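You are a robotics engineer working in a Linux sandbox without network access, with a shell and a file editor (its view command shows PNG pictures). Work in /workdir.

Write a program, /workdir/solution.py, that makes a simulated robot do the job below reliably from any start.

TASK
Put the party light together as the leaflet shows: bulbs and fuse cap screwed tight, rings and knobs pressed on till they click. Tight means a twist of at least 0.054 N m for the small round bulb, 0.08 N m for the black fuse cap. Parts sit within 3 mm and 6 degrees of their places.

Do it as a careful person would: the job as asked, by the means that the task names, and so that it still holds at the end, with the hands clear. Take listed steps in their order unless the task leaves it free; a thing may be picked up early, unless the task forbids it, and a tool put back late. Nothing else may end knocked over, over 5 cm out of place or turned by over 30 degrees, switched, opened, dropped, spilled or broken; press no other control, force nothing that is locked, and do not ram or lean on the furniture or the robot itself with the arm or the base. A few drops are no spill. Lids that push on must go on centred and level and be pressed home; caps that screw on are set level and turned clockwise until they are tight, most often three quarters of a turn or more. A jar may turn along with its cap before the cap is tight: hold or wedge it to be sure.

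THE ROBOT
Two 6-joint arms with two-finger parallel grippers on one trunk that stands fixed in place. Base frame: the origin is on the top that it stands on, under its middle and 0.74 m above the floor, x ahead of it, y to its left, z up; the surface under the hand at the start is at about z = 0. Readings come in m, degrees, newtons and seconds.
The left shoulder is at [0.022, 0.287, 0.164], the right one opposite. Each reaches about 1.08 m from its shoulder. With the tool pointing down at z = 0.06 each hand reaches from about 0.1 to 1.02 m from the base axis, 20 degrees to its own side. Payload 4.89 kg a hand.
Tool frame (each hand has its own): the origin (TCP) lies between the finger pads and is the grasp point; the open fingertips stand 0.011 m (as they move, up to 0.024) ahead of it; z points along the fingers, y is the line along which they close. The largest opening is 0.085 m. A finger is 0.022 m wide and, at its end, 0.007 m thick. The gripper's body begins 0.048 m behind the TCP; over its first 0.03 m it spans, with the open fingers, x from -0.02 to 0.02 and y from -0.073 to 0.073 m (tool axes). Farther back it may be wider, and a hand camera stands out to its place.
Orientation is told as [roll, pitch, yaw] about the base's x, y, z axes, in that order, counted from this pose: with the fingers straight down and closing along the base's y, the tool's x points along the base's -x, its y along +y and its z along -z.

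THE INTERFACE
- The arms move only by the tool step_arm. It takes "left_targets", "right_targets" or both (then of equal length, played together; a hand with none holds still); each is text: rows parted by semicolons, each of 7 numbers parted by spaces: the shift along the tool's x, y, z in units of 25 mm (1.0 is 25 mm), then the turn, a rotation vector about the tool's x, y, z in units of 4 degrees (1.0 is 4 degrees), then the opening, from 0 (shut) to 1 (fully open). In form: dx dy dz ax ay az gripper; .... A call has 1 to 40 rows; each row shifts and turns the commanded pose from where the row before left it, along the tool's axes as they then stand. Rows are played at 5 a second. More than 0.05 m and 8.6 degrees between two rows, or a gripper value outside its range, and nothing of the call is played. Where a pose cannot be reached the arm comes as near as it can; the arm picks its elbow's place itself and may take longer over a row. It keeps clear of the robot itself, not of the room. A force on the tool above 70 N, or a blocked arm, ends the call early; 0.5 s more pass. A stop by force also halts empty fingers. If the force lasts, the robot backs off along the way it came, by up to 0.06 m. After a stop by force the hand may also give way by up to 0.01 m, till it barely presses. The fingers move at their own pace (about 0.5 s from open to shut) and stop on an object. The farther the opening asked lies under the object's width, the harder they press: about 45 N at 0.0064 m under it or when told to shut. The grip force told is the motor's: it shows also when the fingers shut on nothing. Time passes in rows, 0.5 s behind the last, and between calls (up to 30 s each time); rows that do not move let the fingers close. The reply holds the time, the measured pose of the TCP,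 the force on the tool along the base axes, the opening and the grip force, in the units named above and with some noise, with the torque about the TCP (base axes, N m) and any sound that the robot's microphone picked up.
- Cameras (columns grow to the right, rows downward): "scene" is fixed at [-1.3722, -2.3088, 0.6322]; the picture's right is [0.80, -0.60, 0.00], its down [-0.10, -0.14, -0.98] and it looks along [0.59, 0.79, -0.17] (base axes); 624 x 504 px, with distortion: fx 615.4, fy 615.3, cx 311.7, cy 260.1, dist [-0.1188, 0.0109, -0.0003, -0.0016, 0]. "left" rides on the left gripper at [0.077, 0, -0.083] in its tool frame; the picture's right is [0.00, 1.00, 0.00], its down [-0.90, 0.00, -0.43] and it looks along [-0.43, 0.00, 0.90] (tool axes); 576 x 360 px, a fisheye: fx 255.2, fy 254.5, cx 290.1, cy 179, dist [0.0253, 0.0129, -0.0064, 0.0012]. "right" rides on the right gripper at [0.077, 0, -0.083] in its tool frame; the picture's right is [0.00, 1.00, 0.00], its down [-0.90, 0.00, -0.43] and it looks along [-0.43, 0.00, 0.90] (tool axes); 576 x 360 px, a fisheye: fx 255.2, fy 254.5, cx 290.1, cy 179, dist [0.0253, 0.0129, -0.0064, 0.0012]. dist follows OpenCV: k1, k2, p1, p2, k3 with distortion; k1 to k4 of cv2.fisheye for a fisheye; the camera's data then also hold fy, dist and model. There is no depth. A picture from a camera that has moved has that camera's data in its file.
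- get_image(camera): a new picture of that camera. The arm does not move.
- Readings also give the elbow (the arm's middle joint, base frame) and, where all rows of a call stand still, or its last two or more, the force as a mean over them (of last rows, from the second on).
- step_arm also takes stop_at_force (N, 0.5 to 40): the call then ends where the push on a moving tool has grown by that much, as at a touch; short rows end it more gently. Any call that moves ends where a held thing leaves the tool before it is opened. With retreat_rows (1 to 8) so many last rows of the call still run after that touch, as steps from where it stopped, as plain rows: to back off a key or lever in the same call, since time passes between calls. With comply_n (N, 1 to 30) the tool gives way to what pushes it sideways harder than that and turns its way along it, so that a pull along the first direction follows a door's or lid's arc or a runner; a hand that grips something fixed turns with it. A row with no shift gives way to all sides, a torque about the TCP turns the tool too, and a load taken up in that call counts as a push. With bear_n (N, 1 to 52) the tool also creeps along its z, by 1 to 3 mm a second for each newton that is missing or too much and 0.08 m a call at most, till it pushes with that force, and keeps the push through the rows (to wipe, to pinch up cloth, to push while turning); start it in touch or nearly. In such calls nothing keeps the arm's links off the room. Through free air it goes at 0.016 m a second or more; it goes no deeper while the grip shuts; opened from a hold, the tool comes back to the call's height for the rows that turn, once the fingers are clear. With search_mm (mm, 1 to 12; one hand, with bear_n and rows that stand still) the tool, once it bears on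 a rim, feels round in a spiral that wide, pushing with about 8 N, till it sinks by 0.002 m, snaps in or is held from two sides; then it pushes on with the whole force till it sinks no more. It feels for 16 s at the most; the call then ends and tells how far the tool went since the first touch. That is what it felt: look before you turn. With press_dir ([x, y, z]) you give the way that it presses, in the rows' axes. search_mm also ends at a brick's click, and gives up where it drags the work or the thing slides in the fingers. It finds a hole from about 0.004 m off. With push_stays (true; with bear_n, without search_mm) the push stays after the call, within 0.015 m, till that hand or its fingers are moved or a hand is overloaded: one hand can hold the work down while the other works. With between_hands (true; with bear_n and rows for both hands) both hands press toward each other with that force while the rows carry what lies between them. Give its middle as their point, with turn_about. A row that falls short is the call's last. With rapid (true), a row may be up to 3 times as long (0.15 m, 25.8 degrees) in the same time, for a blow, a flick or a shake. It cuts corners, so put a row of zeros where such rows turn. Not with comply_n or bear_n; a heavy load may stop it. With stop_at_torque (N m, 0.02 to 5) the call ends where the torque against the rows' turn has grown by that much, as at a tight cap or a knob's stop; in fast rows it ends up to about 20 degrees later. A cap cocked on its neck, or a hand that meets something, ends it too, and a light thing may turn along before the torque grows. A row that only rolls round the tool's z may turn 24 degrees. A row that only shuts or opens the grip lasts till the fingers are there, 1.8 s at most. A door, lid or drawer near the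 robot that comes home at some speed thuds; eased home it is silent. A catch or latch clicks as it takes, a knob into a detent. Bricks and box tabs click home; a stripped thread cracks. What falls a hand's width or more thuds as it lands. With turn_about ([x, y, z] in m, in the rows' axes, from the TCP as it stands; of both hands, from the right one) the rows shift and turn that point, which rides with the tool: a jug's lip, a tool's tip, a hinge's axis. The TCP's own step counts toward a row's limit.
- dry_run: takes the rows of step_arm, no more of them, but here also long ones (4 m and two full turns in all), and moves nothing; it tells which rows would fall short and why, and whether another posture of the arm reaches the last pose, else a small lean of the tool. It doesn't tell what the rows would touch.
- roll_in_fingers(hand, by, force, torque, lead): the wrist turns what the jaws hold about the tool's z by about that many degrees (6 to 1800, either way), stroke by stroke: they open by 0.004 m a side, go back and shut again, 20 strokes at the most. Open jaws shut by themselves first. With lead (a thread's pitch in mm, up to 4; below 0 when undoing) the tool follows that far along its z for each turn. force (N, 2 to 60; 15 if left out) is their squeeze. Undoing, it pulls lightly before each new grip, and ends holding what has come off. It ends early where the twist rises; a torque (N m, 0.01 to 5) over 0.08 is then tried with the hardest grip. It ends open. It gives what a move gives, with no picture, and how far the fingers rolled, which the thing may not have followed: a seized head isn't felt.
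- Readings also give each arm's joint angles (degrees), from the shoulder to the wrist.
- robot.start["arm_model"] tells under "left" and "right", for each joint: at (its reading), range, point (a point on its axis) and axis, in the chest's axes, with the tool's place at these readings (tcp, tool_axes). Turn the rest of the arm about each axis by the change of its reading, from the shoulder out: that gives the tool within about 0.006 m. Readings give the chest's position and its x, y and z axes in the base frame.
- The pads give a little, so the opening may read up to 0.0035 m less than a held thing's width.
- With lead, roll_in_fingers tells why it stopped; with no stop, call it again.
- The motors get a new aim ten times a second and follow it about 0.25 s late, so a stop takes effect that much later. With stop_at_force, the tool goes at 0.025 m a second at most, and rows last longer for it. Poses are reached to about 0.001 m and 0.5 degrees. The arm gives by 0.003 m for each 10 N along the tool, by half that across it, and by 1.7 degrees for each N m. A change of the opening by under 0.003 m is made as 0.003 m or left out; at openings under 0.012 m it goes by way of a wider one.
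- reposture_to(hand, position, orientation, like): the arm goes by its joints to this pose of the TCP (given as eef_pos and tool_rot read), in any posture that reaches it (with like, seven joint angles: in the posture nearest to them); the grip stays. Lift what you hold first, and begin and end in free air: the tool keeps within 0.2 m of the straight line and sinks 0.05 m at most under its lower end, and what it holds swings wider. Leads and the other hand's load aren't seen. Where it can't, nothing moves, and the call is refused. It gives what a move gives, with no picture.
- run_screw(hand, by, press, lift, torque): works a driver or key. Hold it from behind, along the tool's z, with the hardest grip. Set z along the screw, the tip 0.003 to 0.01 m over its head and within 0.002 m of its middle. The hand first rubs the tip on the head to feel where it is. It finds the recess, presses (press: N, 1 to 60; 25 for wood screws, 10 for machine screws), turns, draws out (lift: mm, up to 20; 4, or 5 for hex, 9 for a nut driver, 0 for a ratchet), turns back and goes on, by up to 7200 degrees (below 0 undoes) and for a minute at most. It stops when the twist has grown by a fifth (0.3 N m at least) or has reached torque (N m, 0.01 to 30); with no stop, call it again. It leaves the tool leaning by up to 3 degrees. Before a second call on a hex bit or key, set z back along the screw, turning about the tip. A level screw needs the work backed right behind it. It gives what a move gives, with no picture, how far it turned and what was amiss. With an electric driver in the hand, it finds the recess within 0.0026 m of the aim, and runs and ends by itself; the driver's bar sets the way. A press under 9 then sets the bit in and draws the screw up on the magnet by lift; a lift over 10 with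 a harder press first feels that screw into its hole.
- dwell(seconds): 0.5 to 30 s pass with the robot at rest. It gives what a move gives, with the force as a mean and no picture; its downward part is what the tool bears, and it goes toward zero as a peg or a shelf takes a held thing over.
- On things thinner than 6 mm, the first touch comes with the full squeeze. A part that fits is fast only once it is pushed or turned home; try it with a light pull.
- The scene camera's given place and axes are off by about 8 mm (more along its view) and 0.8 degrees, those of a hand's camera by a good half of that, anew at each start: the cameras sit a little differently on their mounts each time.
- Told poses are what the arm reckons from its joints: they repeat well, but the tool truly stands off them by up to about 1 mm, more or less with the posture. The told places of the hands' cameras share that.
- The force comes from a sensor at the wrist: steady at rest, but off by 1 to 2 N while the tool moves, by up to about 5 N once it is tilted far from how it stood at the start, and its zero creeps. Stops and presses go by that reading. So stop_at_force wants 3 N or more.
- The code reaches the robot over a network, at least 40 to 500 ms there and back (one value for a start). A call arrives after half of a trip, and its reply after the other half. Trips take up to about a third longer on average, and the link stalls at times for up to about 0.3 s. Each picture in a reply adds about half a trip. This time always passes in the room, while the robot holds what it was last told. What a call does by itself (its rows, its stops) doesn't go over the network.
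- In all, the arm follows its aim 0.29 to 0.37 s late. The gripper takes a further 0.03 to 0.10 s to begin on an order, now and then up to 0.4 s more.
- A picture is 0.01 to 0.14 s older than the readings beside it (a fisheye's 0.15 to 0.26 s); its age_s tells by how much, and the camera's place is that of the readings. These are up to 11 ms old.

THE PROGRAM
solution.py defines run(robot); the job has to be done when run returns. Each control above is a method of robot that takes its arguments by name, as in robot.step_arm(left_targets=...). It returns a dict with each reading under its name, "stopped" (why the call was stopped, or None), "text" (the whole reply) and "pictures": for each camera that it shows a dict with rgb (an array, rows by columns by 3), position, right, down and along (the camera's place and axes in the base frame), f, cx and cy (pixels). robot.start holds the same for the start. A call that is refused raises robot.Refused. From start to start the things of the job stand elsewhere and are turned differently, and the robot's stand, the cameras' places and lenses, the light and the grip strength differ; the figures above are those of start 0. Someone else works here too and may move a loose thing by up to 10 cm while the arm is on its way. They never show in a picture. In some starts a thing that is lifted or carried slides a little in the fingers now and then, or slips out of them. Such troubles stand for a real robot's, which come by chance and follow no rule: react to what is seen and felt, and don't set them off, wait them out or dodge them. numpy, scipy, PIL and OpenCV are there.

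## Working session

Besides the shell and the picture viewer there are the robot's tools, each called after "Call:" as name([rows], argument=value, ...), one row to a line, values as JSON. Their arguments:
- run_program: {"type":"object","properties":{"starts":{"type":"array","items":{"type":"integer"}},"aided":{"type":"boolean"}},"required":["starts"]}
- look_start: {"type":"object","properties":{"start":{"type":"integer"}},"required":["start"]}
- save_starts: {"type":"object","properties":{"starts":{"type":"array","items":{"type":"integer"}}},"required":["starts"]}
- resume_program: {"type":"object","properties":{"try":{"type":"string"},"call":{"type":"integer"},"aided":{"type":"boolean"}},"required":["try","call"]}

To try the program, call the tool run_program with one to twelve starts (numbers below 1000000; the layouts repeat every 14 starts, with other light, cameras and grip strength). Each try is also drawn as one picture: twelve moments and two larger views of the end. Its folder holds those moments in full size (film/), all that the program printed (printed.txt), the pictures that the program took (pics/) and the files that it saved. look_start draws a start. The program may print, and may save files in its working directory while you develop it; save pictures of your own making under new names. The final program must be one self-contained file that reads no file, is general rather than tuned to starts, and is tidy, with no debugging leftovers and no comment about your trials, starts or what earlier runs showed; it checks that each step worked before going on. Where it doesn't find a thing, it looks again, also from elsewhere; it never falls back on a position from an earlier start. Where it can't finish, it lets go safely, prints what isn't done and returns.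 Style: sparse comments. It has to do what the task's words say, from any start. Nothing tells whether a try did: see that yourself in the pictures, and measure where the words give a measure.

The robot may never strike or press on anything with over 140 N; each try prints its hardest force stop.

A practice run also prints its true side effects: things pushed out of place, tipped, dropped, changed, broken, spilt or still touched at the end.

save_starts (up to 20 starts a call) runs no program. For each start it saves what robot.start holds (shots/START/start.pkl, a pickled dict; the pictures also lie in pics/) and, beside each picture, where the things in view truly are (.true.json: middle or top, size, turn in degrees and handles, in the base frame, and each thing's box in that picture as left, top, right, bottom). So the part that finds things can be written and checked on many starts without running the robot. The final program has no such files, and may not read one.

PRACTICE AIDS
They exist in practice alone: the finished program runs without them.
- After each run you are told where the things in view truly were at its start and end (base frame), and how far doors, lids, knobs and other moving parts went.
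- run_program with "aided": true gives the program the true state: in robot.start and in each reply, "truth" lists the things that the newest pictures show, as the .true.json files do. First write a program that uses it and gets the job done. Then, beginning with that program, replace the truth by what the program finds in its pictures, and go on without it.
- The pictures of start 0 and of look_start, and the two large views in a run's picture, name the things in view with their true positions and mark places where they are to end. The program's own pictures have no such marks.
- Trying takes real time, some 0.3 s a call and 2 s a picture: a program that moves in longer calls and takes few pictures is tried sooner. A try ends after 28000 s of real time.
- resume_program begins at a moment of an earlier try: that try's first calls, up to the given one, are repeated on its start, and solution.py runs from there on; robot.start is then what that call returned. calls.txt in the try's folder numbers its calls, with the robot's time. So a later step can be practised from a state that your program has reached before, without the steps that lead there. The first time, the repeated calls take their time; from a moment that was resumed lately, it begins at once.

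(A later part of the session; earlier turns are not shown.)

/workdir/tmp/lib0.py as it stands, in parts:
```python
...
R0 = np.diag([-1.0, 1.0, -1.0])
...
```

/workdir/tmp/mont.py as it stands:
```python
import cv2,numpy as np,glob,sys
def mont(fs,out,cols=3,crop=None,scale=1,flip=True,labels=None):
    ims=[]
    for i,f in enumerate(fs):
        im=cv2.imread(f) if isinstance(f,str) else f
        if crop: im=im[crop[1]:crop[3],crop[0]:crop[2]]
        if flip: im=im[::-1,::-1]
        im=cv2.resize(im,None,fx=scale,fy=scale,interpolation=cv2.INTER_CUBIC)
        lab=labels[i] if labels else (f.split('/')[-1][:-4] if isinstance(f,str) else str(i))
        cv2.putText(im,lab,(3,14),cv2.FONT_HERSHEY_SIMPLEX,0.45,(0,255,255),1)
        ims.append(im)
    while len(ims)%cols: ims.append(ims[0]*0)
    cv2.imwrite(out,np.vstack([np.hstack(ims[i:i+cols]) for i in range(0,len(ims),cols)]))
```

View /workdir/tmp/m1.png

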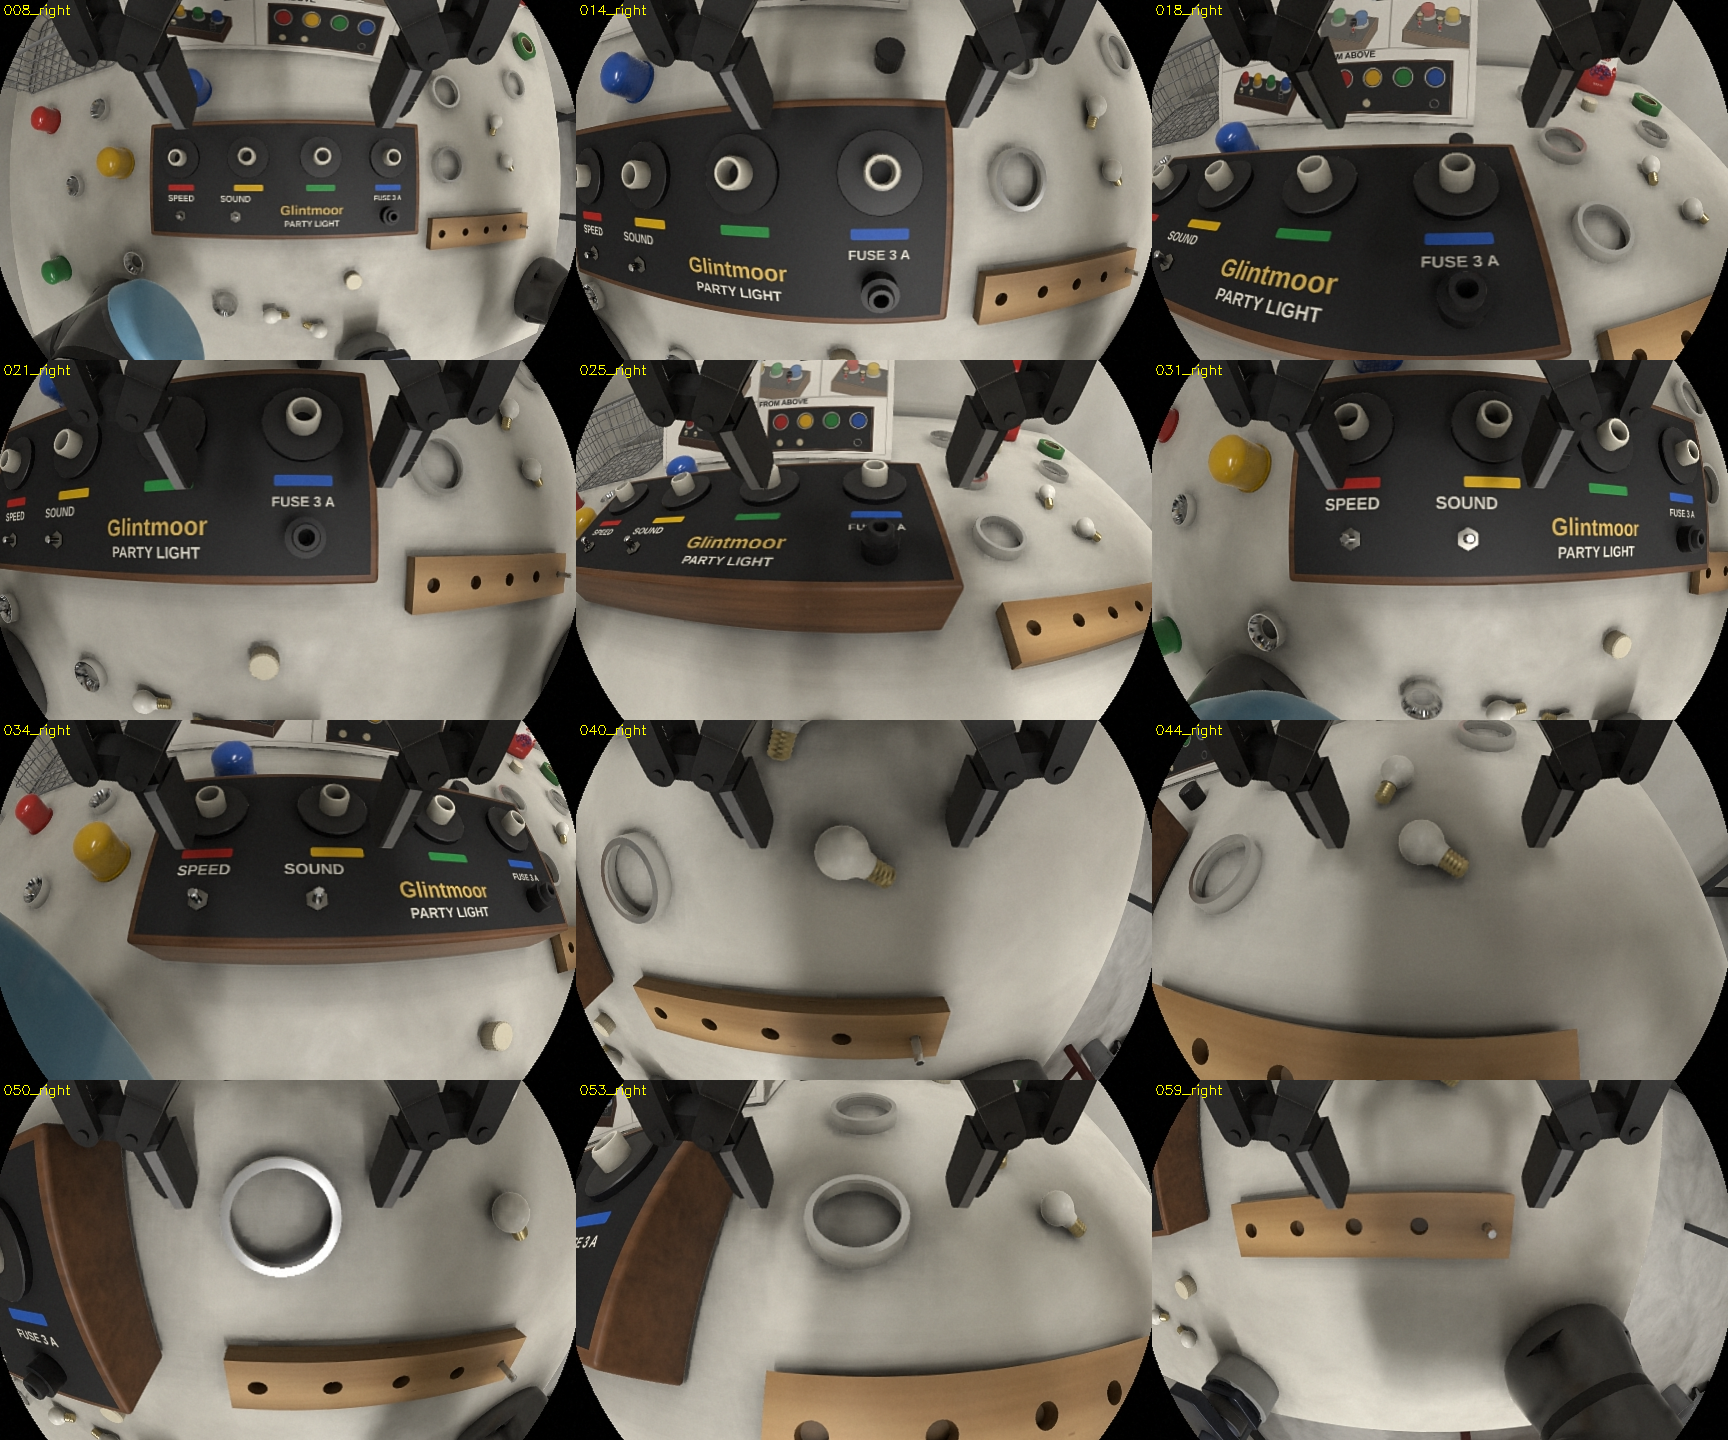

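View /workdir/runs/004_start9/film.png

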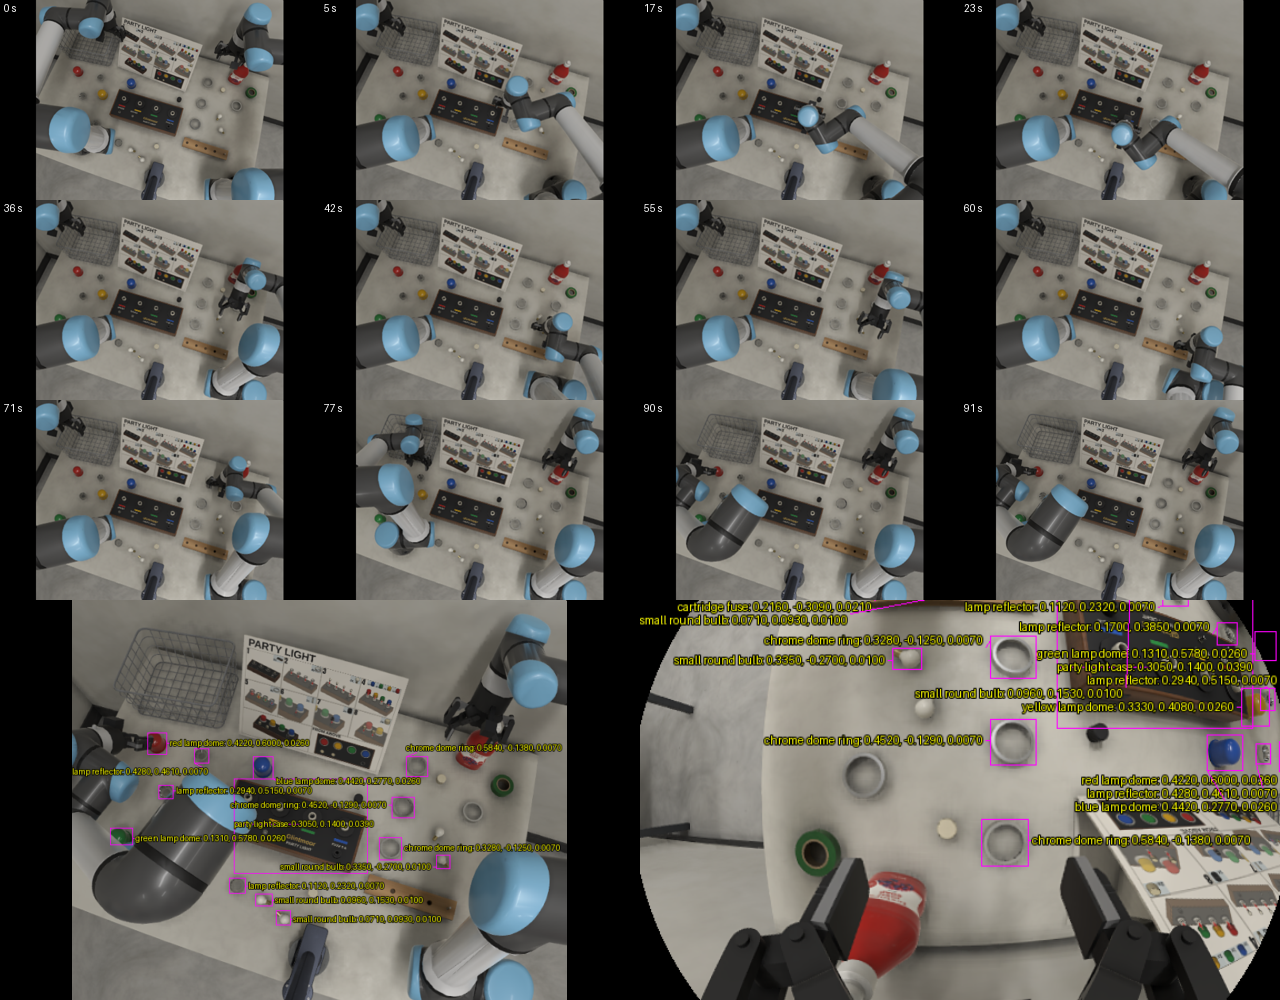

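View /workdir/tmp/m2.png

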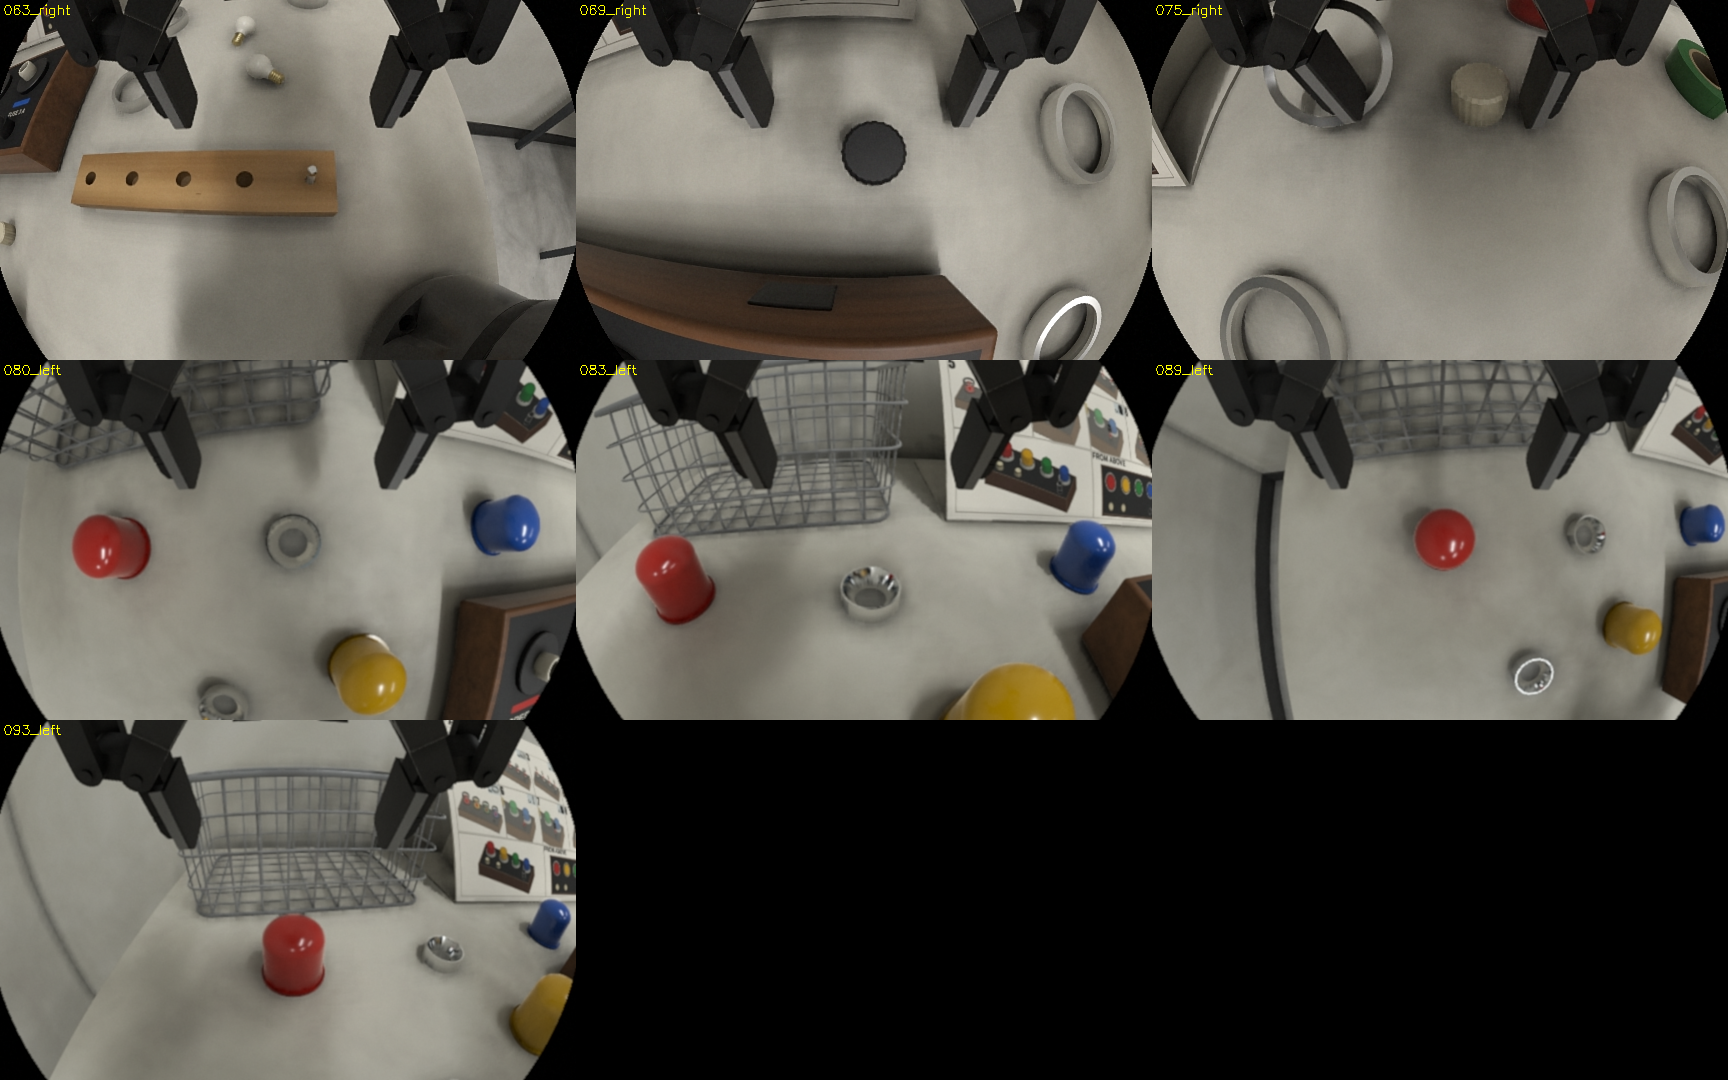

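```bash
cd /workdir/tmp; cat > cam.py <<'E'
import json, numpy as np, cv2
from scipy.spatial.transform import Rotation as Rot
class Cam:
    def __init__(s,f,corr=None):
        d=json.load(open(f[:-4]+'.json')); s.d=d
        s.img=cv2.imread(f)
        A=np.array([d['right'],d['down'],d['along']]).T
        u,_,v=np.linalg.svd(A); s.R0=u@v; s.p0=np.array(d['position'])
        s.f=np.array([d['f'],d['fy']]); s.c=np.array([d['cx'],d['cy']]); s.k=d['dist']; s.model=d['model']
        s.set(np.zeros(6) if corr is None else corr)
    def set(s,c):
        s.R=s.R0@Rot.from_rotvec(c[3:]).as_matrix(); s.p=s.p0+s.R0@np.array(c[:3])
    def proj(s,P):
        q=(np.asarray(P,float)-s.p)@s.R
        k=s.k
        if s.model=='radial':
            x=q[...,:2]/q[...,2:]; r2=(x**2).sum(-1,keepdims=True)
            return x*(1+k[0]*r2+k[1]*r2**2)*s.f+s.c
        r=np.hypot(q[...,0],q[...,1])+1e-12; t=np.arctan2(r,q[...,2]); t2=t*t
        td=t*(1+t2*(k[0]+t2*(k[1]+t2*(k[2]+t2*k[3]))))
        return q[...,:2]*(td/r)[...,None]*s.f+s.c
    def ray(s,uv):
        m=(np.asarray(uv,float)-s.c)/s.f; td=np.linalg.norm(m,axis=-1)+1e-12; t=td.copy(); k=s.k
        for _ in range(8):
            t2=t*t; t=td/(1+t2*(k[0]+t2*(k[1]+t2*(k[2]+t2*k[3]))))
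        q=np.concatenate([m*(np.sin(t)/td)[...,None],np.cos(t)[...,None]],-1)
        return q@s.R.T
    def onz(s,uv,z):
        r=s.ray(uv); return s.p+r*((z-s.p[2])/r[...,2])[...,None]
    def plane(s,o,ex,ey,w,h,res):
        j,i=np.meshgrid(np.arange(w)-(w-1)/2,np.arange(h)-(h-1)/2)
        P=np.array(o)+res*(j[...,None]*np.array(ex)+i[...,None]*np.array(ey))
        uv=s.proj(P).astype(np.float32)
        return cv2.remap(s.img,uv[...,0],uv[...,1],cv2.INTER_CUBIC)
    def top(s,o,w,h,res): return s.plane(o,[0,-1,0],[-1,0,0],w,h,res)
E
python3 -c "
from mont import *
D='../runs/004_start9/pics/'
def c(n,x,y,r=55):
    im=cv2.imread(D+n+'.png')[::-1,::-1]
    return np.ascontiguousarray(im[max(0,y-r):max(0,y-r)+2*r,x-r:x+r])
def gam(im,g): return (255*(im/255.)**g).astype(np.uint8)
ims=[gam(c('014_right',304,173),.6),gam(c('018_right',304,180),.6),gam(c('021_right',304,178),.5),gam(c('025_right',304,178),.5),
gam(c('031_right',316,178),.6),gam(c('034_right',316,178),.6),c('040_right',280,135),c('044_right',280,128),
c('059_right',335,150),c('063_right',312,175),c('069_right',298,152),c('075_right',328,95),c('080_left',293,180),c('083_left',295,232),c('093_left',293,235),gam(c('018_right',310,300),.5)]
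mont(ims,'m1.png',4,scale=4,flip=False)
"
```

```text
(no output)
```

View /workdir/tmp/m1.png

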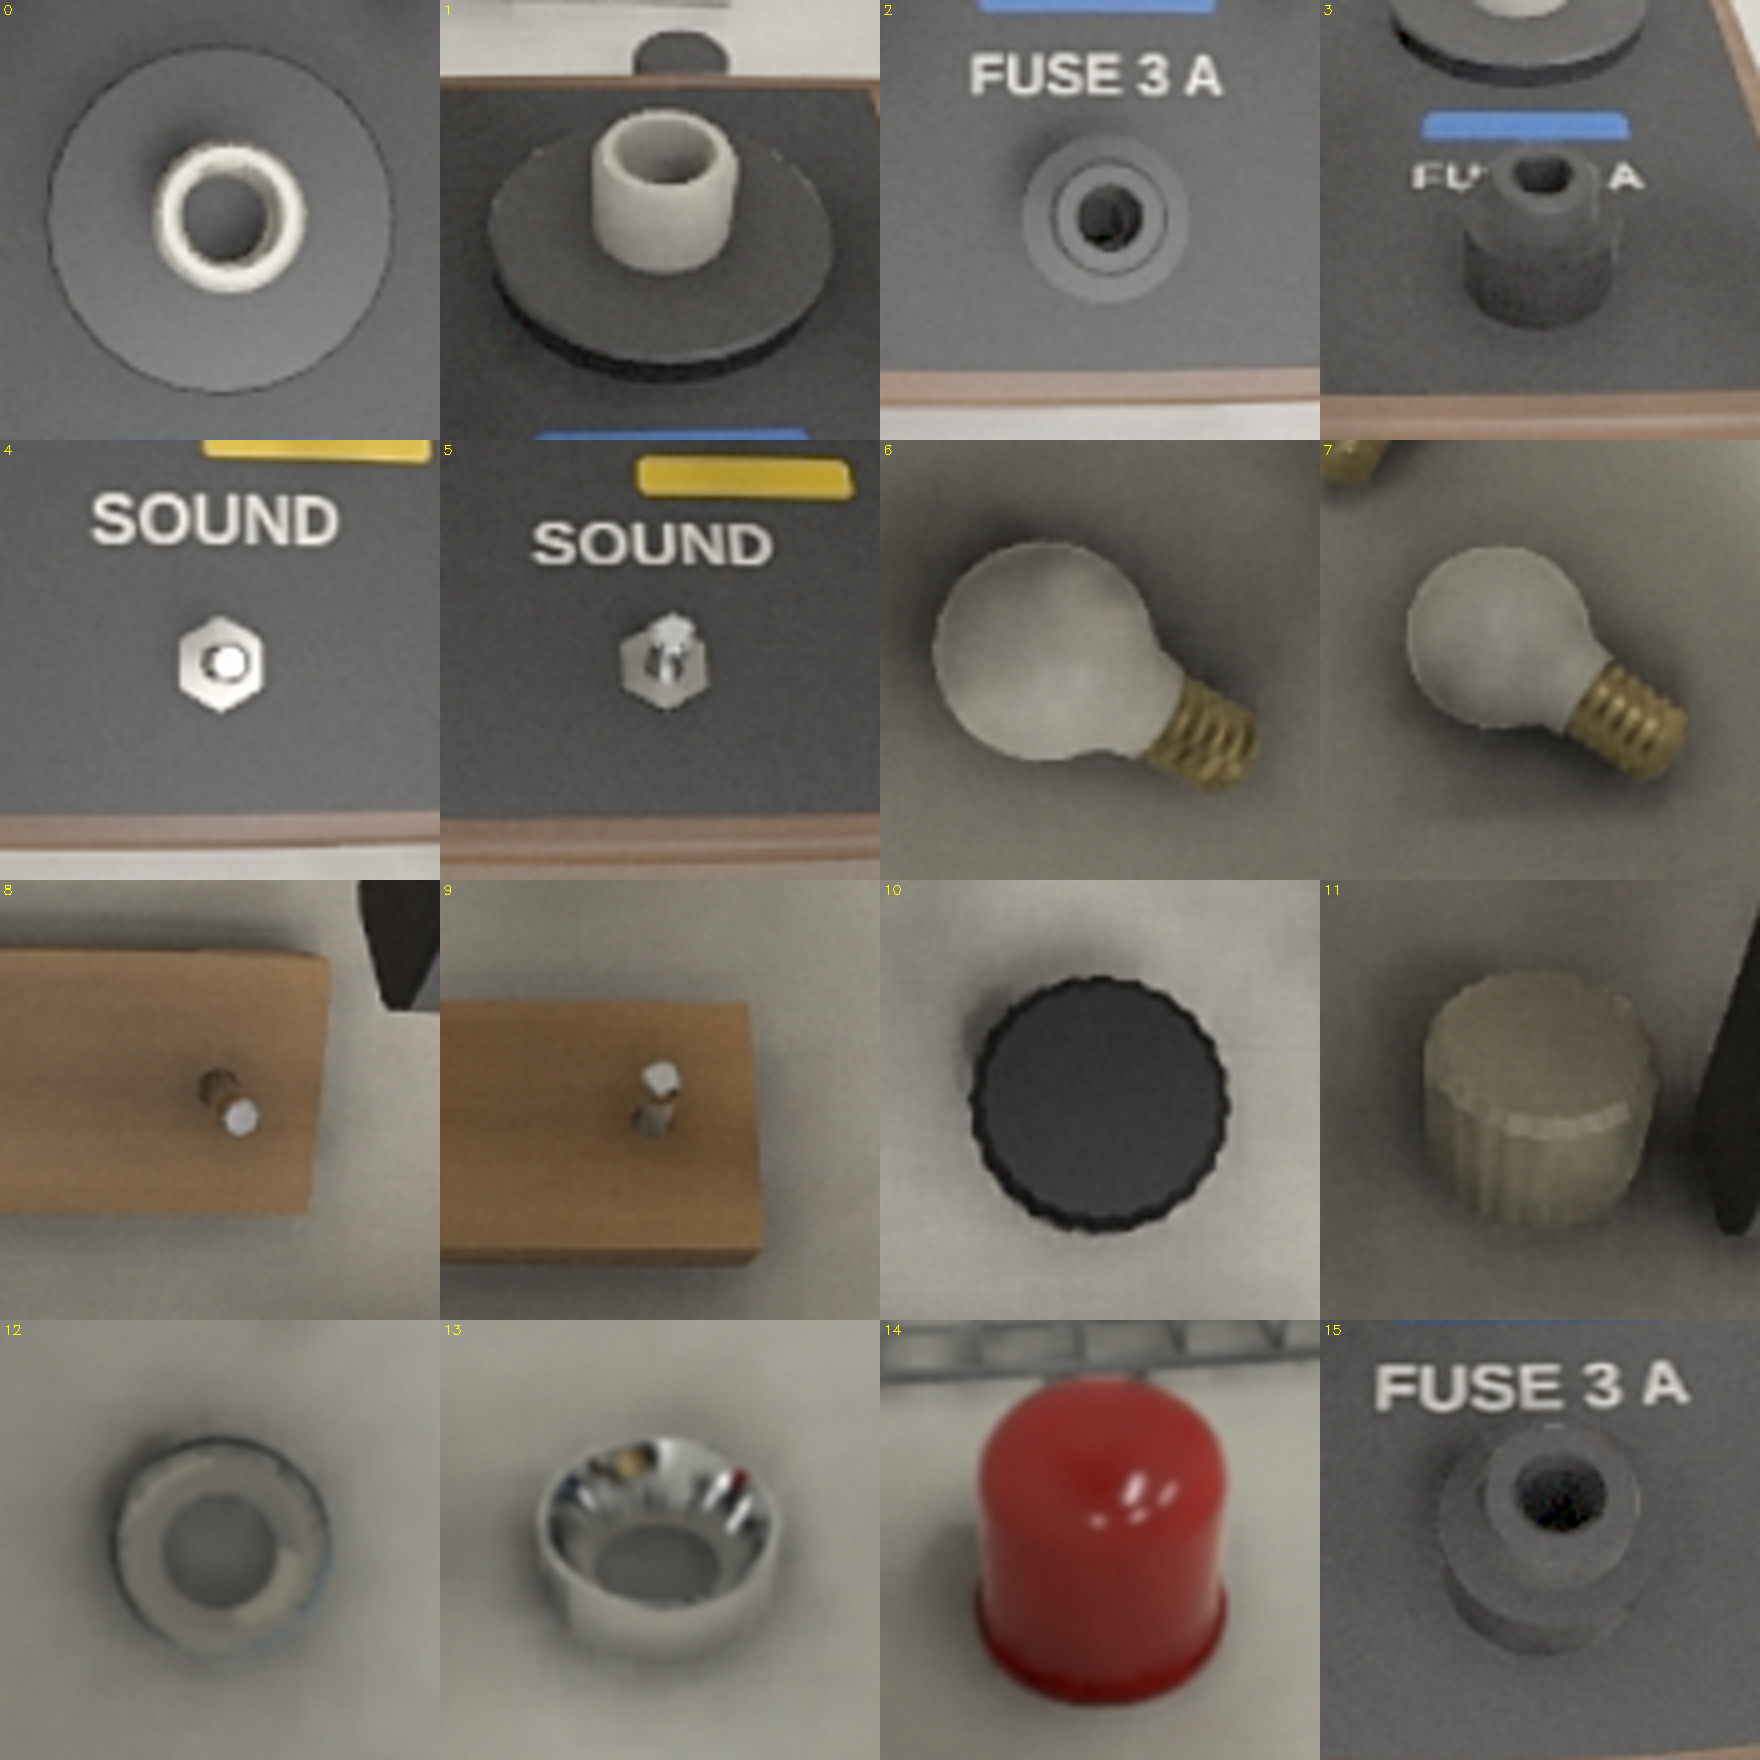

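```bash
mkdir -p /workdir/src; cd /workdir/src; cat > kin.py <<'E'
import numpy as np
import cv2
from scipy import ndimage
from scipy.optimize import least_squares
from scipy.spatial.transform import Rotation

MM = 0.001
UP = np.array([0.0, 0.0, 1.0])
HANDS = ("left", "right")
TOOL_DOWN = np.diag([-1.0, 1.0, -1.0])


def unit(v):
    v = np.asarray(v, float)
    return v / (np.linalg.norm(v, axis=-1, keepdims=True) + 1e-12)


def heading(deg):
    return np.array([np.cos(np.radians(deg)), np.sin(np.radians(deg)), 0.0])


def azimuth(v):
    return np.degrees(np.arctan2(v[1], v[0]))


def turn(axis, deg):
    return cv2.Rodrigues(np.asarray(axis, float) * np.radians(deg))[0]


def tool_axes(yaw, pitch=0.0):
    """Fingers down, closing level; a positive pitch lifts the camera's side."""
    return turn(UP, yaw) @ turn([0, 1, 0], pitch) @ TOOL_DOWN


def point(xy, z):
    return np.array([xy[0], xy[1], z])


def tip_reach(width):
    """How far the fingertips stand ahead of the TCP at this opening."""
    return np.sqrt(0.0575**2 - (width / 2 - 0.0057) ** 2) - 0.033


class Chain:
    """Kinematics of one arm. The left arm is the mirror image of the right one."""

    SHOULDER, UPPER, FORE, SIDE, WRIST, TOOL = 0.164, 0.425, 0.392, 0.134, 0.1, 0.242

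    def __init__(self, hand, model):
        self.flip = np.array([1.0, -1.0 if hand == "left" else 1.0, 1.0])
        self.base = point(model["point"][0], 0.0)

    def chart(self, p, R):
        """Pose as (swing, reach, height, wrist pitch, wrist yaw, roll), or None."""
        p, x, z = (p - self.base) * self.flip, R[:, 0] * self.flip, R[:, 2] * self.flip
        w = p - self.TOOL * z
        r = np.hypot(w[0], w[1])
        if r < self.SIDE + 0.01:
            return None
        swing = azimuth(w) - np.degrees(np.arcsin(self.SIDE / r))
        u, v = heading(swing), heading(swing + 90)
        a = unit(np.cross(z, v))
        angles = np.degrees([np.arctan2(-a[2], a @ u), np.arccos(z @ v), np.arctan2(np.cross(-a, x) @ z, -a @ x)])
        return np.array([swing, p @ u, p[2], *angles])

    def frames(self, c):
        u, v = heading(c[0]), heading(c[0] + 90)
        pitch, yaw, roll = np.radians(c[3:])
        a = np.cos(pitch) * u - np.sin(pitch) * UP
        z = np.cos(yaw) * v - np.sin(yaw) * (np.sin(pitch) * u + np.cos(pitch) * UP)
        x = -a * np.cos(roll) - np.cross(z, a) * np.sin(roll)
        p = c[1] * u + c[2] * UP + (self.SIDE + self.TOOL * np.cos(yaw)) * v
        return u, v, a, x, z, p

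    def pose(self, c):
        x, z, p = [q * self.flip for q in self.frames(c)[3:]]
        return self.base + p, np.column_stack([x, np.cross(z, x), z])

    def links(self, c):
        """Capsules (ends, ends, radii) of the arm, or None where its joints can't take the pose."""
        u, v, a, _, z, p = self.frames(c)
        w3 = p - self.TOOL * z
        w2 = w3 - self.WRIST * a
        s = self.SHOULDER * UP
        out, rise = w2 @ u, w2[2] - self.SHOULDER
        cos = (out**2 + rise**2 - self.UPPER**2 - self.FORE**2) / (2 * self.UPPER * self.FORE)
        bend = np.arccos(np.clip(cos, -1, 1))
        lean = np.arctan2(out, rise) - np.arctan2(self.FORE * np.sin(bend), self.UPPER + self.FORE * np.cos(bend))
        q = np.array([c[0], np.degrees(lean), np.degrees(bend), np.degrees(lean + bend) - c[3], c[4], c[5]])
        if (q < [-165, -90, 18, -60, 25, -170]).any() or (q > [165, 107, 158, 268, 155, 170]).any():
            return None
        e = s + self.UPPER * (np.sin(lean) * u + np.cos(lean) * UP)
        w1 = w2 - 0.127 * v
        parts = [(0.02 * UP, 0.03 * UP, 0.076), (0.06 * UP, s + 0.02 * UP, 0.06), (s, s + 0.158 * v, 0.06),
                 (s + 0.138 * v, e + 0.138 * v, 0.052), (e + 0.027 * v, e + 0.147 * v, 0.057),
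                 (e + 0.007 * v, w1, 0.04), (w1 - 0.02 * v, w2, 0.04), (w2 - 0.012 * a, w3 + 0.01 * a, 0.04),
                 (w3 - 0.02 * z, w3 + 0.06 * z, 0.04)]
        ends = [self.base + np.array([part[i] for part in parts]) * self.flip for i in (0, 1)]
        self.q = q
        return ends[0], ends[1], np.array([part[2] for part in parts])

E
cat > /tmp/t.py <<'E'
import sys,pickle; sys.path.insert(0,'/workdir/src')
from kin import *
for s in range(14):
    st=pickle.load(open(f'/workdir/shots/{s}/start.pkl','rb'))
    for h in HANDS:
        ch=Chain(h,st['arm_model'][h]); p=np.array(st[h+'_eef_pos']); R=Rotation.from_euler('xyz',st[h+'_tool_rot'],degrees=True).as_matrix()@TOOL_DOWN
        c=ch.chart(p,R); ch.links(c); p2,R2=ch.pose(c)
        if s<4: print(s,h,ch.base,np.round(ch.q,1),st[h+'_joint angles'],np.abs(p2-p).max()<1e-9,np.abs(R2-R).max()<1e-9)
        elif abs(abs(ch.base[1])-0.42)>1e-3: print(ch.base)
for h,p,r,q in [('right',[0.4698, 0.1198, 0.3001],[0,-10,0],[43.9, 20.6, 0.0, 74.6, 102.5, 96.9, 43.5]),('left',[0.4603, 0.4651, 0.0845],[0.4, 21.7, 0.6],[-21.0, 9.3, 0.0, 118.3, 107.3, 97.8, -19.0])]:
    ch=Chain(h,st['arm_model'][h]);R=Rotation.from_euler('xyz',r,degrees=True).as_matrix()@TOOL_DOWN
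    c=ch.chart(np.array(p),R); ch.links(c); print(np.round(ch.q,1),q)
E
python3 /tmp/t.py
```

```text
0 left [0.06 0.42 0.  ] [15.8  6.4 81.1 87.5 90.  15.8] [15.9, 6.4, 0.0, 81.1, 87.5, 90.0, 15.9] True True
0 right [ 0.06 -0.42  0.  ] [ -4.4   9.6  91.4 101.   90.1  -4.5] [-4.5, 9.6, 0.0, 91.4, 101.0, 90.1, -4.5] True True
1 left [0.06 0.42 0.  ] [-29.8 -20.3 110.7  90.4  90.  -29.8] [-29.8, -20.2, 0.0, 110.6, 90.3, 90.0, -29.8] True True
1 right [ 0.06 -0.42  0.  ] [27.5 19.6 72.3 92.  90.  27.5] [27.5, 19.6, 0.0, 72.3, 92.0, 90.0, 27.5] True True
2 left [0.06 0.42 0.  ] [26.5 18.4 71.  89.4 90.  26.6] [26.5, 18.4, 0.0, 71.0, 89.3, 90.0, 26.5] True True
2 right [ 0.06 -0.42  0.  ] [-23.5 -21.9 111.9  90.1  90.  -23.5] [-23.6, -21.9, 0.0, 112.0, 90.1, 90.0, -23.6] True True
3 left [0.06 0.42 0.  ] [-14.2  10.2  84.   94.1  90.  -14.2] [-14.2, 10.2, 0.0, 84.0, 94.2, 90.0, -14.2] True True
3 right [ 0.06 -0.42  0.  ] [25.   2.6 87.3 90.1 90.  25. ] [25.0, 2.6, 0.0, 87.3, 90.0, 90.0, 25.0] True True
[ 43.9  20.6  74.6 102.5  96.9  43.5] [43.9, 20.6, 0.0, 74.6, 102.5, 96.9, 43.5]
[-21.    9.3 118.3 107.3  97.8 -19.1] [-21.0, 9.3, 0.0, 118.3, 107.3, 97.8, -19.0]
```

```bash
cd /workdir/src; cat > mot0.py <<'E'
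import time
class Bot:
    def __init__(s, robot):
        s.r=robot; s.read=robot.start
        s.ch={h:Chain(h,robot.start['arm_model'][h]) for h in HANDS}
        s.g={h:1.0 for h in HANDS}
        s.log=open('log.txt','w')
    def pose(s,h):
        return np.array(s.read[h+'_eef_pos']), Rotation.from_euler('xyz',s.read[h+'_tool_rot'],degrees=True).as_matrix()@TOOL_DOWN
    def call(s,name,**kw):
        r=getattr(s.r,name)(**kw)
        s.log.write(f'## {name} { {k:(v if not isinstance(v,str) else v[-60:]) for k,v in kw.items()} }\n'+r['text']+'\n'); s.log.flush()
        if 'left_eef_pos' in r: s.read=r
        return r
    def notes(s,r):
        return ' | '.join(l for l in r['text'].split('\n') if not l.startswith(('left_','right_','chest','time','left joints','right joints')))
    def rows(s,h,poses,hold=2):
        p0,R0=s.pose(h); rows=[]
        for p,R in poses:
            rows.append([*(R0.T@(p-p0)/0.025),*(np.degrees(Rotation.from_matrix(R0.T@R).as_rotvec())/4),s.g[h]])
            p0,R0=p,R
        rows+=[[0]*6+[s.g[h]]]*hold
        return ';'.join(' '.join('%.5f'%v for v in r) for r in rows)
    def path(s,h,p,R,step=0.04):
        ch=s.ch[h]; c0=ch.chart(*s.pose(h)); c1=ch.chart(np.array(p,float),R)
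        for n in range(1,200):
            ps=[ch.pose(c0+(c1-c0)*t) for t in np.linspace(0,1,n+1)]
            if all(np.linalg.norm(a[0]-b[0])<step and Rotation.from_matrix(a[1].T@b[1]).magnitude()<np.radians(8.3) for a,b in zip(ps,ps[1:])): return ps[1:]
    def go(s,h,p,R,step=0.04,**kw):
        ps=s.path(h,p,R,step)
        while ps:
            r=s.call('step_arm',**{h+'_targets':s.rows(h,ps[:38],2 if len(ps)<=38 else 0)},**kw); ps=ps[38:]
        return s.chk(h,p,R,r)
    def line(s,h,p,R=None,step=0.02,hold=2,**kw):
        p0,R0=s.pose(h); R=R0 if R is None else R; p=np.array(p,float)
        rv=Rotation.from_matrix(R0.T@R).as_rotvec()
        n=int(np.ceil(max(1,np.linalg.norm(p-p0)/step,np.degrees(np.linalg.norm(rv))/8)))
        ps=[(p0+(p-p0)*t,R0@Rotation.from_rotvec(rv*t).as_matrix()) for t in np.arange(1,n+1)/n]
        r=s.call('step_arm',**{h+'_targets':s.rows(h,ps,hold)},**kw)
        return s.chk(h,p,R,r)
    def chk(s,h,p,R,r):
        q,Q=s.pose(h)
        e=np.round((q-p)*1000,1); a=np.degrees(Rotation.from_matrix(Q.T@R).magnitude())
        n=s.notes(r)
        if n or np.abs(e).max()>0.6: print('  move',h,np.round(p,4),'err',e,round(a,2),'F',r[h+'_wrist_force'],n)
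        return r
    def grip(s,h,w):
        s.g[h]=min(1,w/0.085)
        r=s.call('step_arm',**{h+'_targets':s.rows(h,[],1)})
        print('  grip',h,w,r[h+'_gripper_width'],r[h+'_grip_force'],r[h+'_wrist_force'],s.notes(r))
        return r
    def pic(s,h):
        return s.call('get_image',camera=h)['pictures'][h]
E
cat > e2.py <<'E'
def run(robot):
    b=Bot(robot)
    b.go('left',[0.42,0.3,0.33],tool_axes(0))
    b.go('right',[0.40,0.04,0.36],tool_axes(90,-55)); b.pic('right')
    b.go('left',[0.42,0.3,0.33],tool_axes(90)); b.pic('right')
    b.grip('left',0.02); b.pic('right'); b.pic('left')
    b.go('left',[0.42,0.3,0.33],tool_axes(0)); b.pic('right')
    b.grip('left',0.085)
    b.go('left',[0.35,0.62,0.38],tool_axes(0))
    b.go('right',[0.3,-0.15,0.33],tool_axes(130,-45)); b.pic('right')
    b.go('right',[0.3,0.1,0.33],tool_axes(175,-45)); b.pic('right')
    for yaw,pitch,p in [(0,0,[0.305,0.14,0.2]),(90,0,[0.305,0.14,0.2]),(170,0,[0.305,0.14,0.2]),(-90,0,[0.305,0.14,0.2]),(0,25,[0.33,0.14,0.2]),
       (0,0,[0.305,0.05,0.125]),(170,0,[0.305,0.05,0.125]),(90,0,[0.305,0.1,0.125]),(-90,0,[0.305,0.1,0.125]),(0,0,[0.305,0.22,0.125]),(170,0,[0.305,0.22,0.125]),(0,25,[0.33,0.22,0.125]),(0,25,[0.33,0.06,0.125]),(0,0,[0.305,0.14,0.3])]:
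        b.go('right',p,tool_axes(yaw,pitch)); b.pic('right')
    b.go('right',[0.35,-0.3,0.25],tool_axes(0))
    for p,yaw in [([0.2,-0.42,0.03],0),([0.25,-0.42,0.03],0),([0.28,-0.42,0.03],0),([0.1,-0.1,0.03],0),([0.05,0.0,0.1],0),([0.35,0.62,0.38],0)]:
        ps=b.path('right',p,tool_axes(yaw))
        if len(ps)<=40:
            r=b.call('dry_run',right_targets=b.rows('right',ps,0)); print(p,len(ps),list(r.keys()),r['text'])
E
cat > build.sh <<'E'
#!/bin/bash
cd /workdir/src; cat "$@" > ../solution.py
E
chmod +x build.sh; ./build.sh kin.py mot0.py e2.py
```

```text
(no output)
```

Call:
run_program(starts=[9])

```text
start 9: the program crashed; ended at 88 s after 45 calls; force stops 0; side effects: none; picture: runs/005_start9/film.png
truly, at the start (base frame, m): party light case middle [0.305, 0.14, 0.039], turned -90.0 degrees; lamp reflector middle [0.294, 0.515, 0.007], turned -39.0 degrees; red lamp dome middle [0.422, 0.6, 0.026], turned 69.0 degrees; lamp reflector middle [0.428, 0.461, 0.007], turned 104.0 degrees; yellow lamp dome middle [0.333, 0.408, 0.026], turned -70.0 degrees; lamp reflector middle [0.112, 0.232, 0.007], turned -29.0 degrees; green lamp dome middle [0.131, 0.578, 0.026], turned -80.0 degrees; lamp reflector middle [0.17, 0.385, 0.007], turned 73.0 degrees; blue lamp dome middle [0.442, 0.277, 0.026], turned 95.0 degrees; cartridge fuse middle [0.216, -0.309, 0.021], turned -91.0 degrees; small round bulb middle [0.096, 0.153, 0.01], turned 177.0 degrees; chrome dome ring middle [0.585, -0.135, 0.007], turned 73.0 degrees; small round bulb middle [0.335, -0.27, 0.01], turned 148.0 degrees; chrome dome ring middle [0.452, -0.129, 0.007], turned -122.0 degrees; small round bulb middle [0.071, 0.093, 0.01], turned -23.0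 degrees; chrome dome ring middle [0.328, -0.125, 0.007], turned -154.0 degrees
truly, at the end (base frame, m): party light case middle [0.305, 0.14, 0.039], turned -90.0 degrees; lamp reflector middle [0.294, 0.515, 0.007], turned -39.0 degrees; red lamp dome middle [0.422, 0.6, 0.026], turned 69.0 degrees; lamp reflector middle [0.428, 0.461, 0.007], turned 104.0 degrees; yellow lamp dome middle [0.333, 0.408, 0.026], turned -70.0 degrees; lamp reflector middle [0.112, 0.232, 0.007], turned -29.0 degrees; green lamp dome middle [0.131, 0.578, 0.026], turned -80.0 degrees; lamp reflector middle [0.17, 0.385, 0.007], turned 73.0 degrees; blue lamp dome middle [0.442, 0.277, 0.026], turned 95.0 degrees; cartridge fuse middle [0.216, -0.309, 0.021], turned -91.0 degrees; small round bulb middle [0.096, 0.153, 0.01], turned 177.0 degrees; chrome dome ring middle [0.585, -0.135, 0.007], turned 73.0 degrees; small round bulb middle [0.335, -0.27, 0.01], turned 148.0 degrees; chrome dome ring middle [0.452, -0.129, 0.007], turned -122.0 degrees; small round bulb middle [0.071, 0.093, 0.01], turned -23.0 degrees; chrome dome ring middle [0.328, -0.125, 0.007], turned -154.0 degrees
  grip left 0.02 0.02 0.1 [0.0, 0.0, -0.4] 
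  grip left 0.085 0.0852 0.1 [-0.2, 0.1, 0.0] 
  move left [0.35 0.62 0.38] err [ 0.1 -0.8  1.1] 0.1 F [-0.3, -0.2, -0.2] 
  move right [ 0.3  -0.15  0.33] err [ 1.  -0.1  0.7] 0.34 F [-3.1, -2.3, -0.3] 
  move right [0.3  0.1  0.33] err [-0.6 -0.2 -1.1] 0.25 F [-1.1, -2.4, 0.2] 
  move right [0.305 0.14  0.2  ] err [ 0.7 -0.6  0. ] 0.4 F [-0.2, 0.1, 0.1] 
  move right [0.305 0.05  0.125] err [ 0.1 -0.1  0.8] 0.36 F [-0.2, -0.2, 0.1] 
  move right [0.305 0.1   0.125] err [0.4 0.3 0.7] 0.2 F [-0.2, -0.1, -0.4] 
  move right [0.305 0.22  0.125] err [-0.2 -0.2 -0.7] 0.14 F [-0.2, -0.5, -0.2] 
  move right [0.305 0.22  0.125] err [-0.4 -0.2 -0.7] 0.32 F [-0.7, -0.3, -0.4] 
  move right [0.305 0.14  0.3  ] err [-1.4 -0.4  0.3] 0.28 F [-0.8, -0.9, -0.4] 
  move right [ 0.35 -0.3   0.25] err [ 1.7  0.6 -0.6] 0.37 F [-0.3, 0.3, -0.4] 
Traceback (most recent call last):
  File "solution.py", line 171, in run
    ps=b.path('right',p,tool_axes(yaw))
  File "solution.py", line 128, in path
    ps=[ch.pose(c0+(c1-c0)*t) for t in np.linspace(0,1,n+1)]
                    ~~^~~
TypeError: unsupported operand type(s) for -: 'NoneType' and 'float'
```

```bash
cd /workdir; grep -E "^(right_eef|right_tool|time)" runs/005_start9/log.txt | paste - - - | tail -22; cd tmp;  python3 -c "
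from mont import *
from cam import *
fs=sorted(glob.glob('../runs/005_start9/pics/*.png'))[3:]
print([f[-13:] for f in fs])
mont(fs[:9],'m1.png',3)
C=np.array([[0,1,0],[-0.903,0,-0.4297],[-0.4297,0,0.903]]).T
for f in fs[7:]:
    c=Cam(f); R=c.R@C.T; p=c.p-R@np.array([0.077,0,-0.083])
    print(f[-13:],p.round(4),Rot.from_matrix(R@np.diag([-1,1,-1])).as_euler('xyz',degrees=True).round(2),c.d['age_s'])
"
```

```text
time: 9.3	right_eef_pos: [0.3997, 0.0397, 0.3599]	right_tool_rot: [-0.2, -55.1, 90.0]
time: 10.7	right_eef_pos: [0.3997, 0.0397, 0.3599]	right_tool_rot: [-0.2, -55.1, 90.0]
time: 14.3	right_eef_pos: [0.3997, 0.0397, 0.3599]	right_tool_rot: [-0.2, -55.1, 90.0]
time: 15.8	right_eef_pos: [0.3997, 0.0397, 0.3599]	right_tool_rot: [-0.2, -55.1, 90.0]
time: 18.7	right_eef_pos: [0.3997, 0.0397, 0.3598]	right_tool_rot: [-0.2, -55.1, 90.0]
time: 21.2	right_eef_pos: [0.301, -0.1501, 0.3307]	right_tool_rot: [0.1, -45.2, 130.2]
time: 24.2	right_eef_pos: [0.2994, 0.0998, 0.3289]	right_tool_rot: [-0.2, -44.8, 175.1]
time: 30.1	right_eef_pos: [0.3057, 0.1394, 0.2]	right_tool_rot: [-0.4, 0.0, 0.0]
time: 33.5	right_eef_pos: [0.3049, 0.1401, 0.1999]	right_tool_rot: [0.0, 0.0, 90.1]
time: 36.8	right_eef_pos: [0.3049, 0.1402, 0.1998]	right_tool_rot: [0.0, 0.0, 169.6]
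time: 44.5	right_eef_pos: [0.3044, 0.1401, 0.1996]	right_tool_rot: [-0.1, 0.2, -89.8]
time: 48.1	right_eef_pos: [0.3298, 0.1401, 0.1999]	right_tool_rot: [-0.1, 24.9, 0.1]
time: 50.1	right_eef_pos: [0.3051, 0.0499, 0.1258]	right_tool_rot: [0.2, 0.0, -0.3]
time: 55.6	right_eef_pos: [0.305, 0.0498, 0.1253]	right_tool_rot: [0.3, -0.1, 170.4]
time: 58.8	right_eef_pos: [0.3053, 0.1004, 0.1252]	right_tool_rot: [-0.2, -0.2, 89.9]
time: 64.5	right_eef_pos: [0.3054, 0.1003, 0.1257]	right_tool_rot: [0.0, 0.0, -90.2]
time: 68.0	right_eef_pos: [0.3048, 0.2198, 0.1243]	right_tool_rot: [-0.1, 0.1, 0.0]
time: 73.4	right_eef_pos: [0.3046, 0.2198, 0.1243]	right_tool_rot: [0.0, 0.1, 170.3]
time: 78.8	right_eef_pos: [0.3298, 0.2204, 0.125]	right_tool_rot: [0.3, 25.2, 0.0]
time: 81.1	right_eef_pos: [0.3305, 0.0598, 0.1254]	right_tool_rot: [-0.2, 25.1, -0.1]
time: 83.3	right_eef_pos: [0.3036, 0.1396, 0.3003]	right_tool_rot: [0.0, -0.2, -0.2]
time: 87.8	right_eef_pos: [0.3517, -0.2994, 0.2494]	right_tool_rot: [0.2, 0.1, 0.3]
['004_right.png', '006_right.png', '008_right.png', '/009_left.png', '012_right.png', '017_right.png', '020_right.png', '023_right.png', '025_right.png', '028_right.png', '031_right.png', '033_right.png', '036_right.png', '039_right.png', '041_right.png', '044_right.png', '046_right.png', '049_right.png', '052_right.png', '054_right.png', '056_right.png']
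023_right.png [0.3058 0.1401 0.2003] [-0.4  -0.06 -0.01] 0.231
025_right.png [0.305  0.1409 0.2003] [-1.000e-02 -9.000e-02  9.005e+01] 0.209
028_right.png [0.305  0.1409 0.2005] [-3.0000e-02 -7.0000e-02  1.6958e+02] 0.23
031_right.png [0.3048 0.1406 0.2   ] [-8.000e-02  1.500e-01 -8.983e+01] 0.201
033_right.png [0.3303 0.1409 0.2003] [-0.03 24.92  0.12] 0.213
036_right.png [0.3055 0.051  0.126 ] [ 0.21 -0.07 -0.23] 0.223
039_right.png [0.3051 0.0507 0.1256] [ 2.8000e-01 -1.3000e-01  1.7037e+02] 0.214
041_right.png [0.3055 0.1016 0.1256] [-0.18 -0.24 89.93] 0.212
044_right.png [0.3054 0.101  0.1259] [-5.000e-02 -3.000e-02 -9.015e+01] 0.213
046_right.png [0.3052 0.2205 0.1246] [-0.06  0.07  0.04] 0.225
049_right.png [0.3048 0.2205 0.1247] [0.0000e+00 4.0000e-02 1.7028e+02] 0.216
052_right.png [0.3301 0.2213 0.1251] [ 0.34 25.21  0.08] 0.217
054_right.png [0.3307 0.0605 0.1258] [-0.14 25.01 -0.11] 0.217
056_right.png [0.3039 0.1404 0.3006] [ 0.04 -0.27 -0.18] 0.217
```

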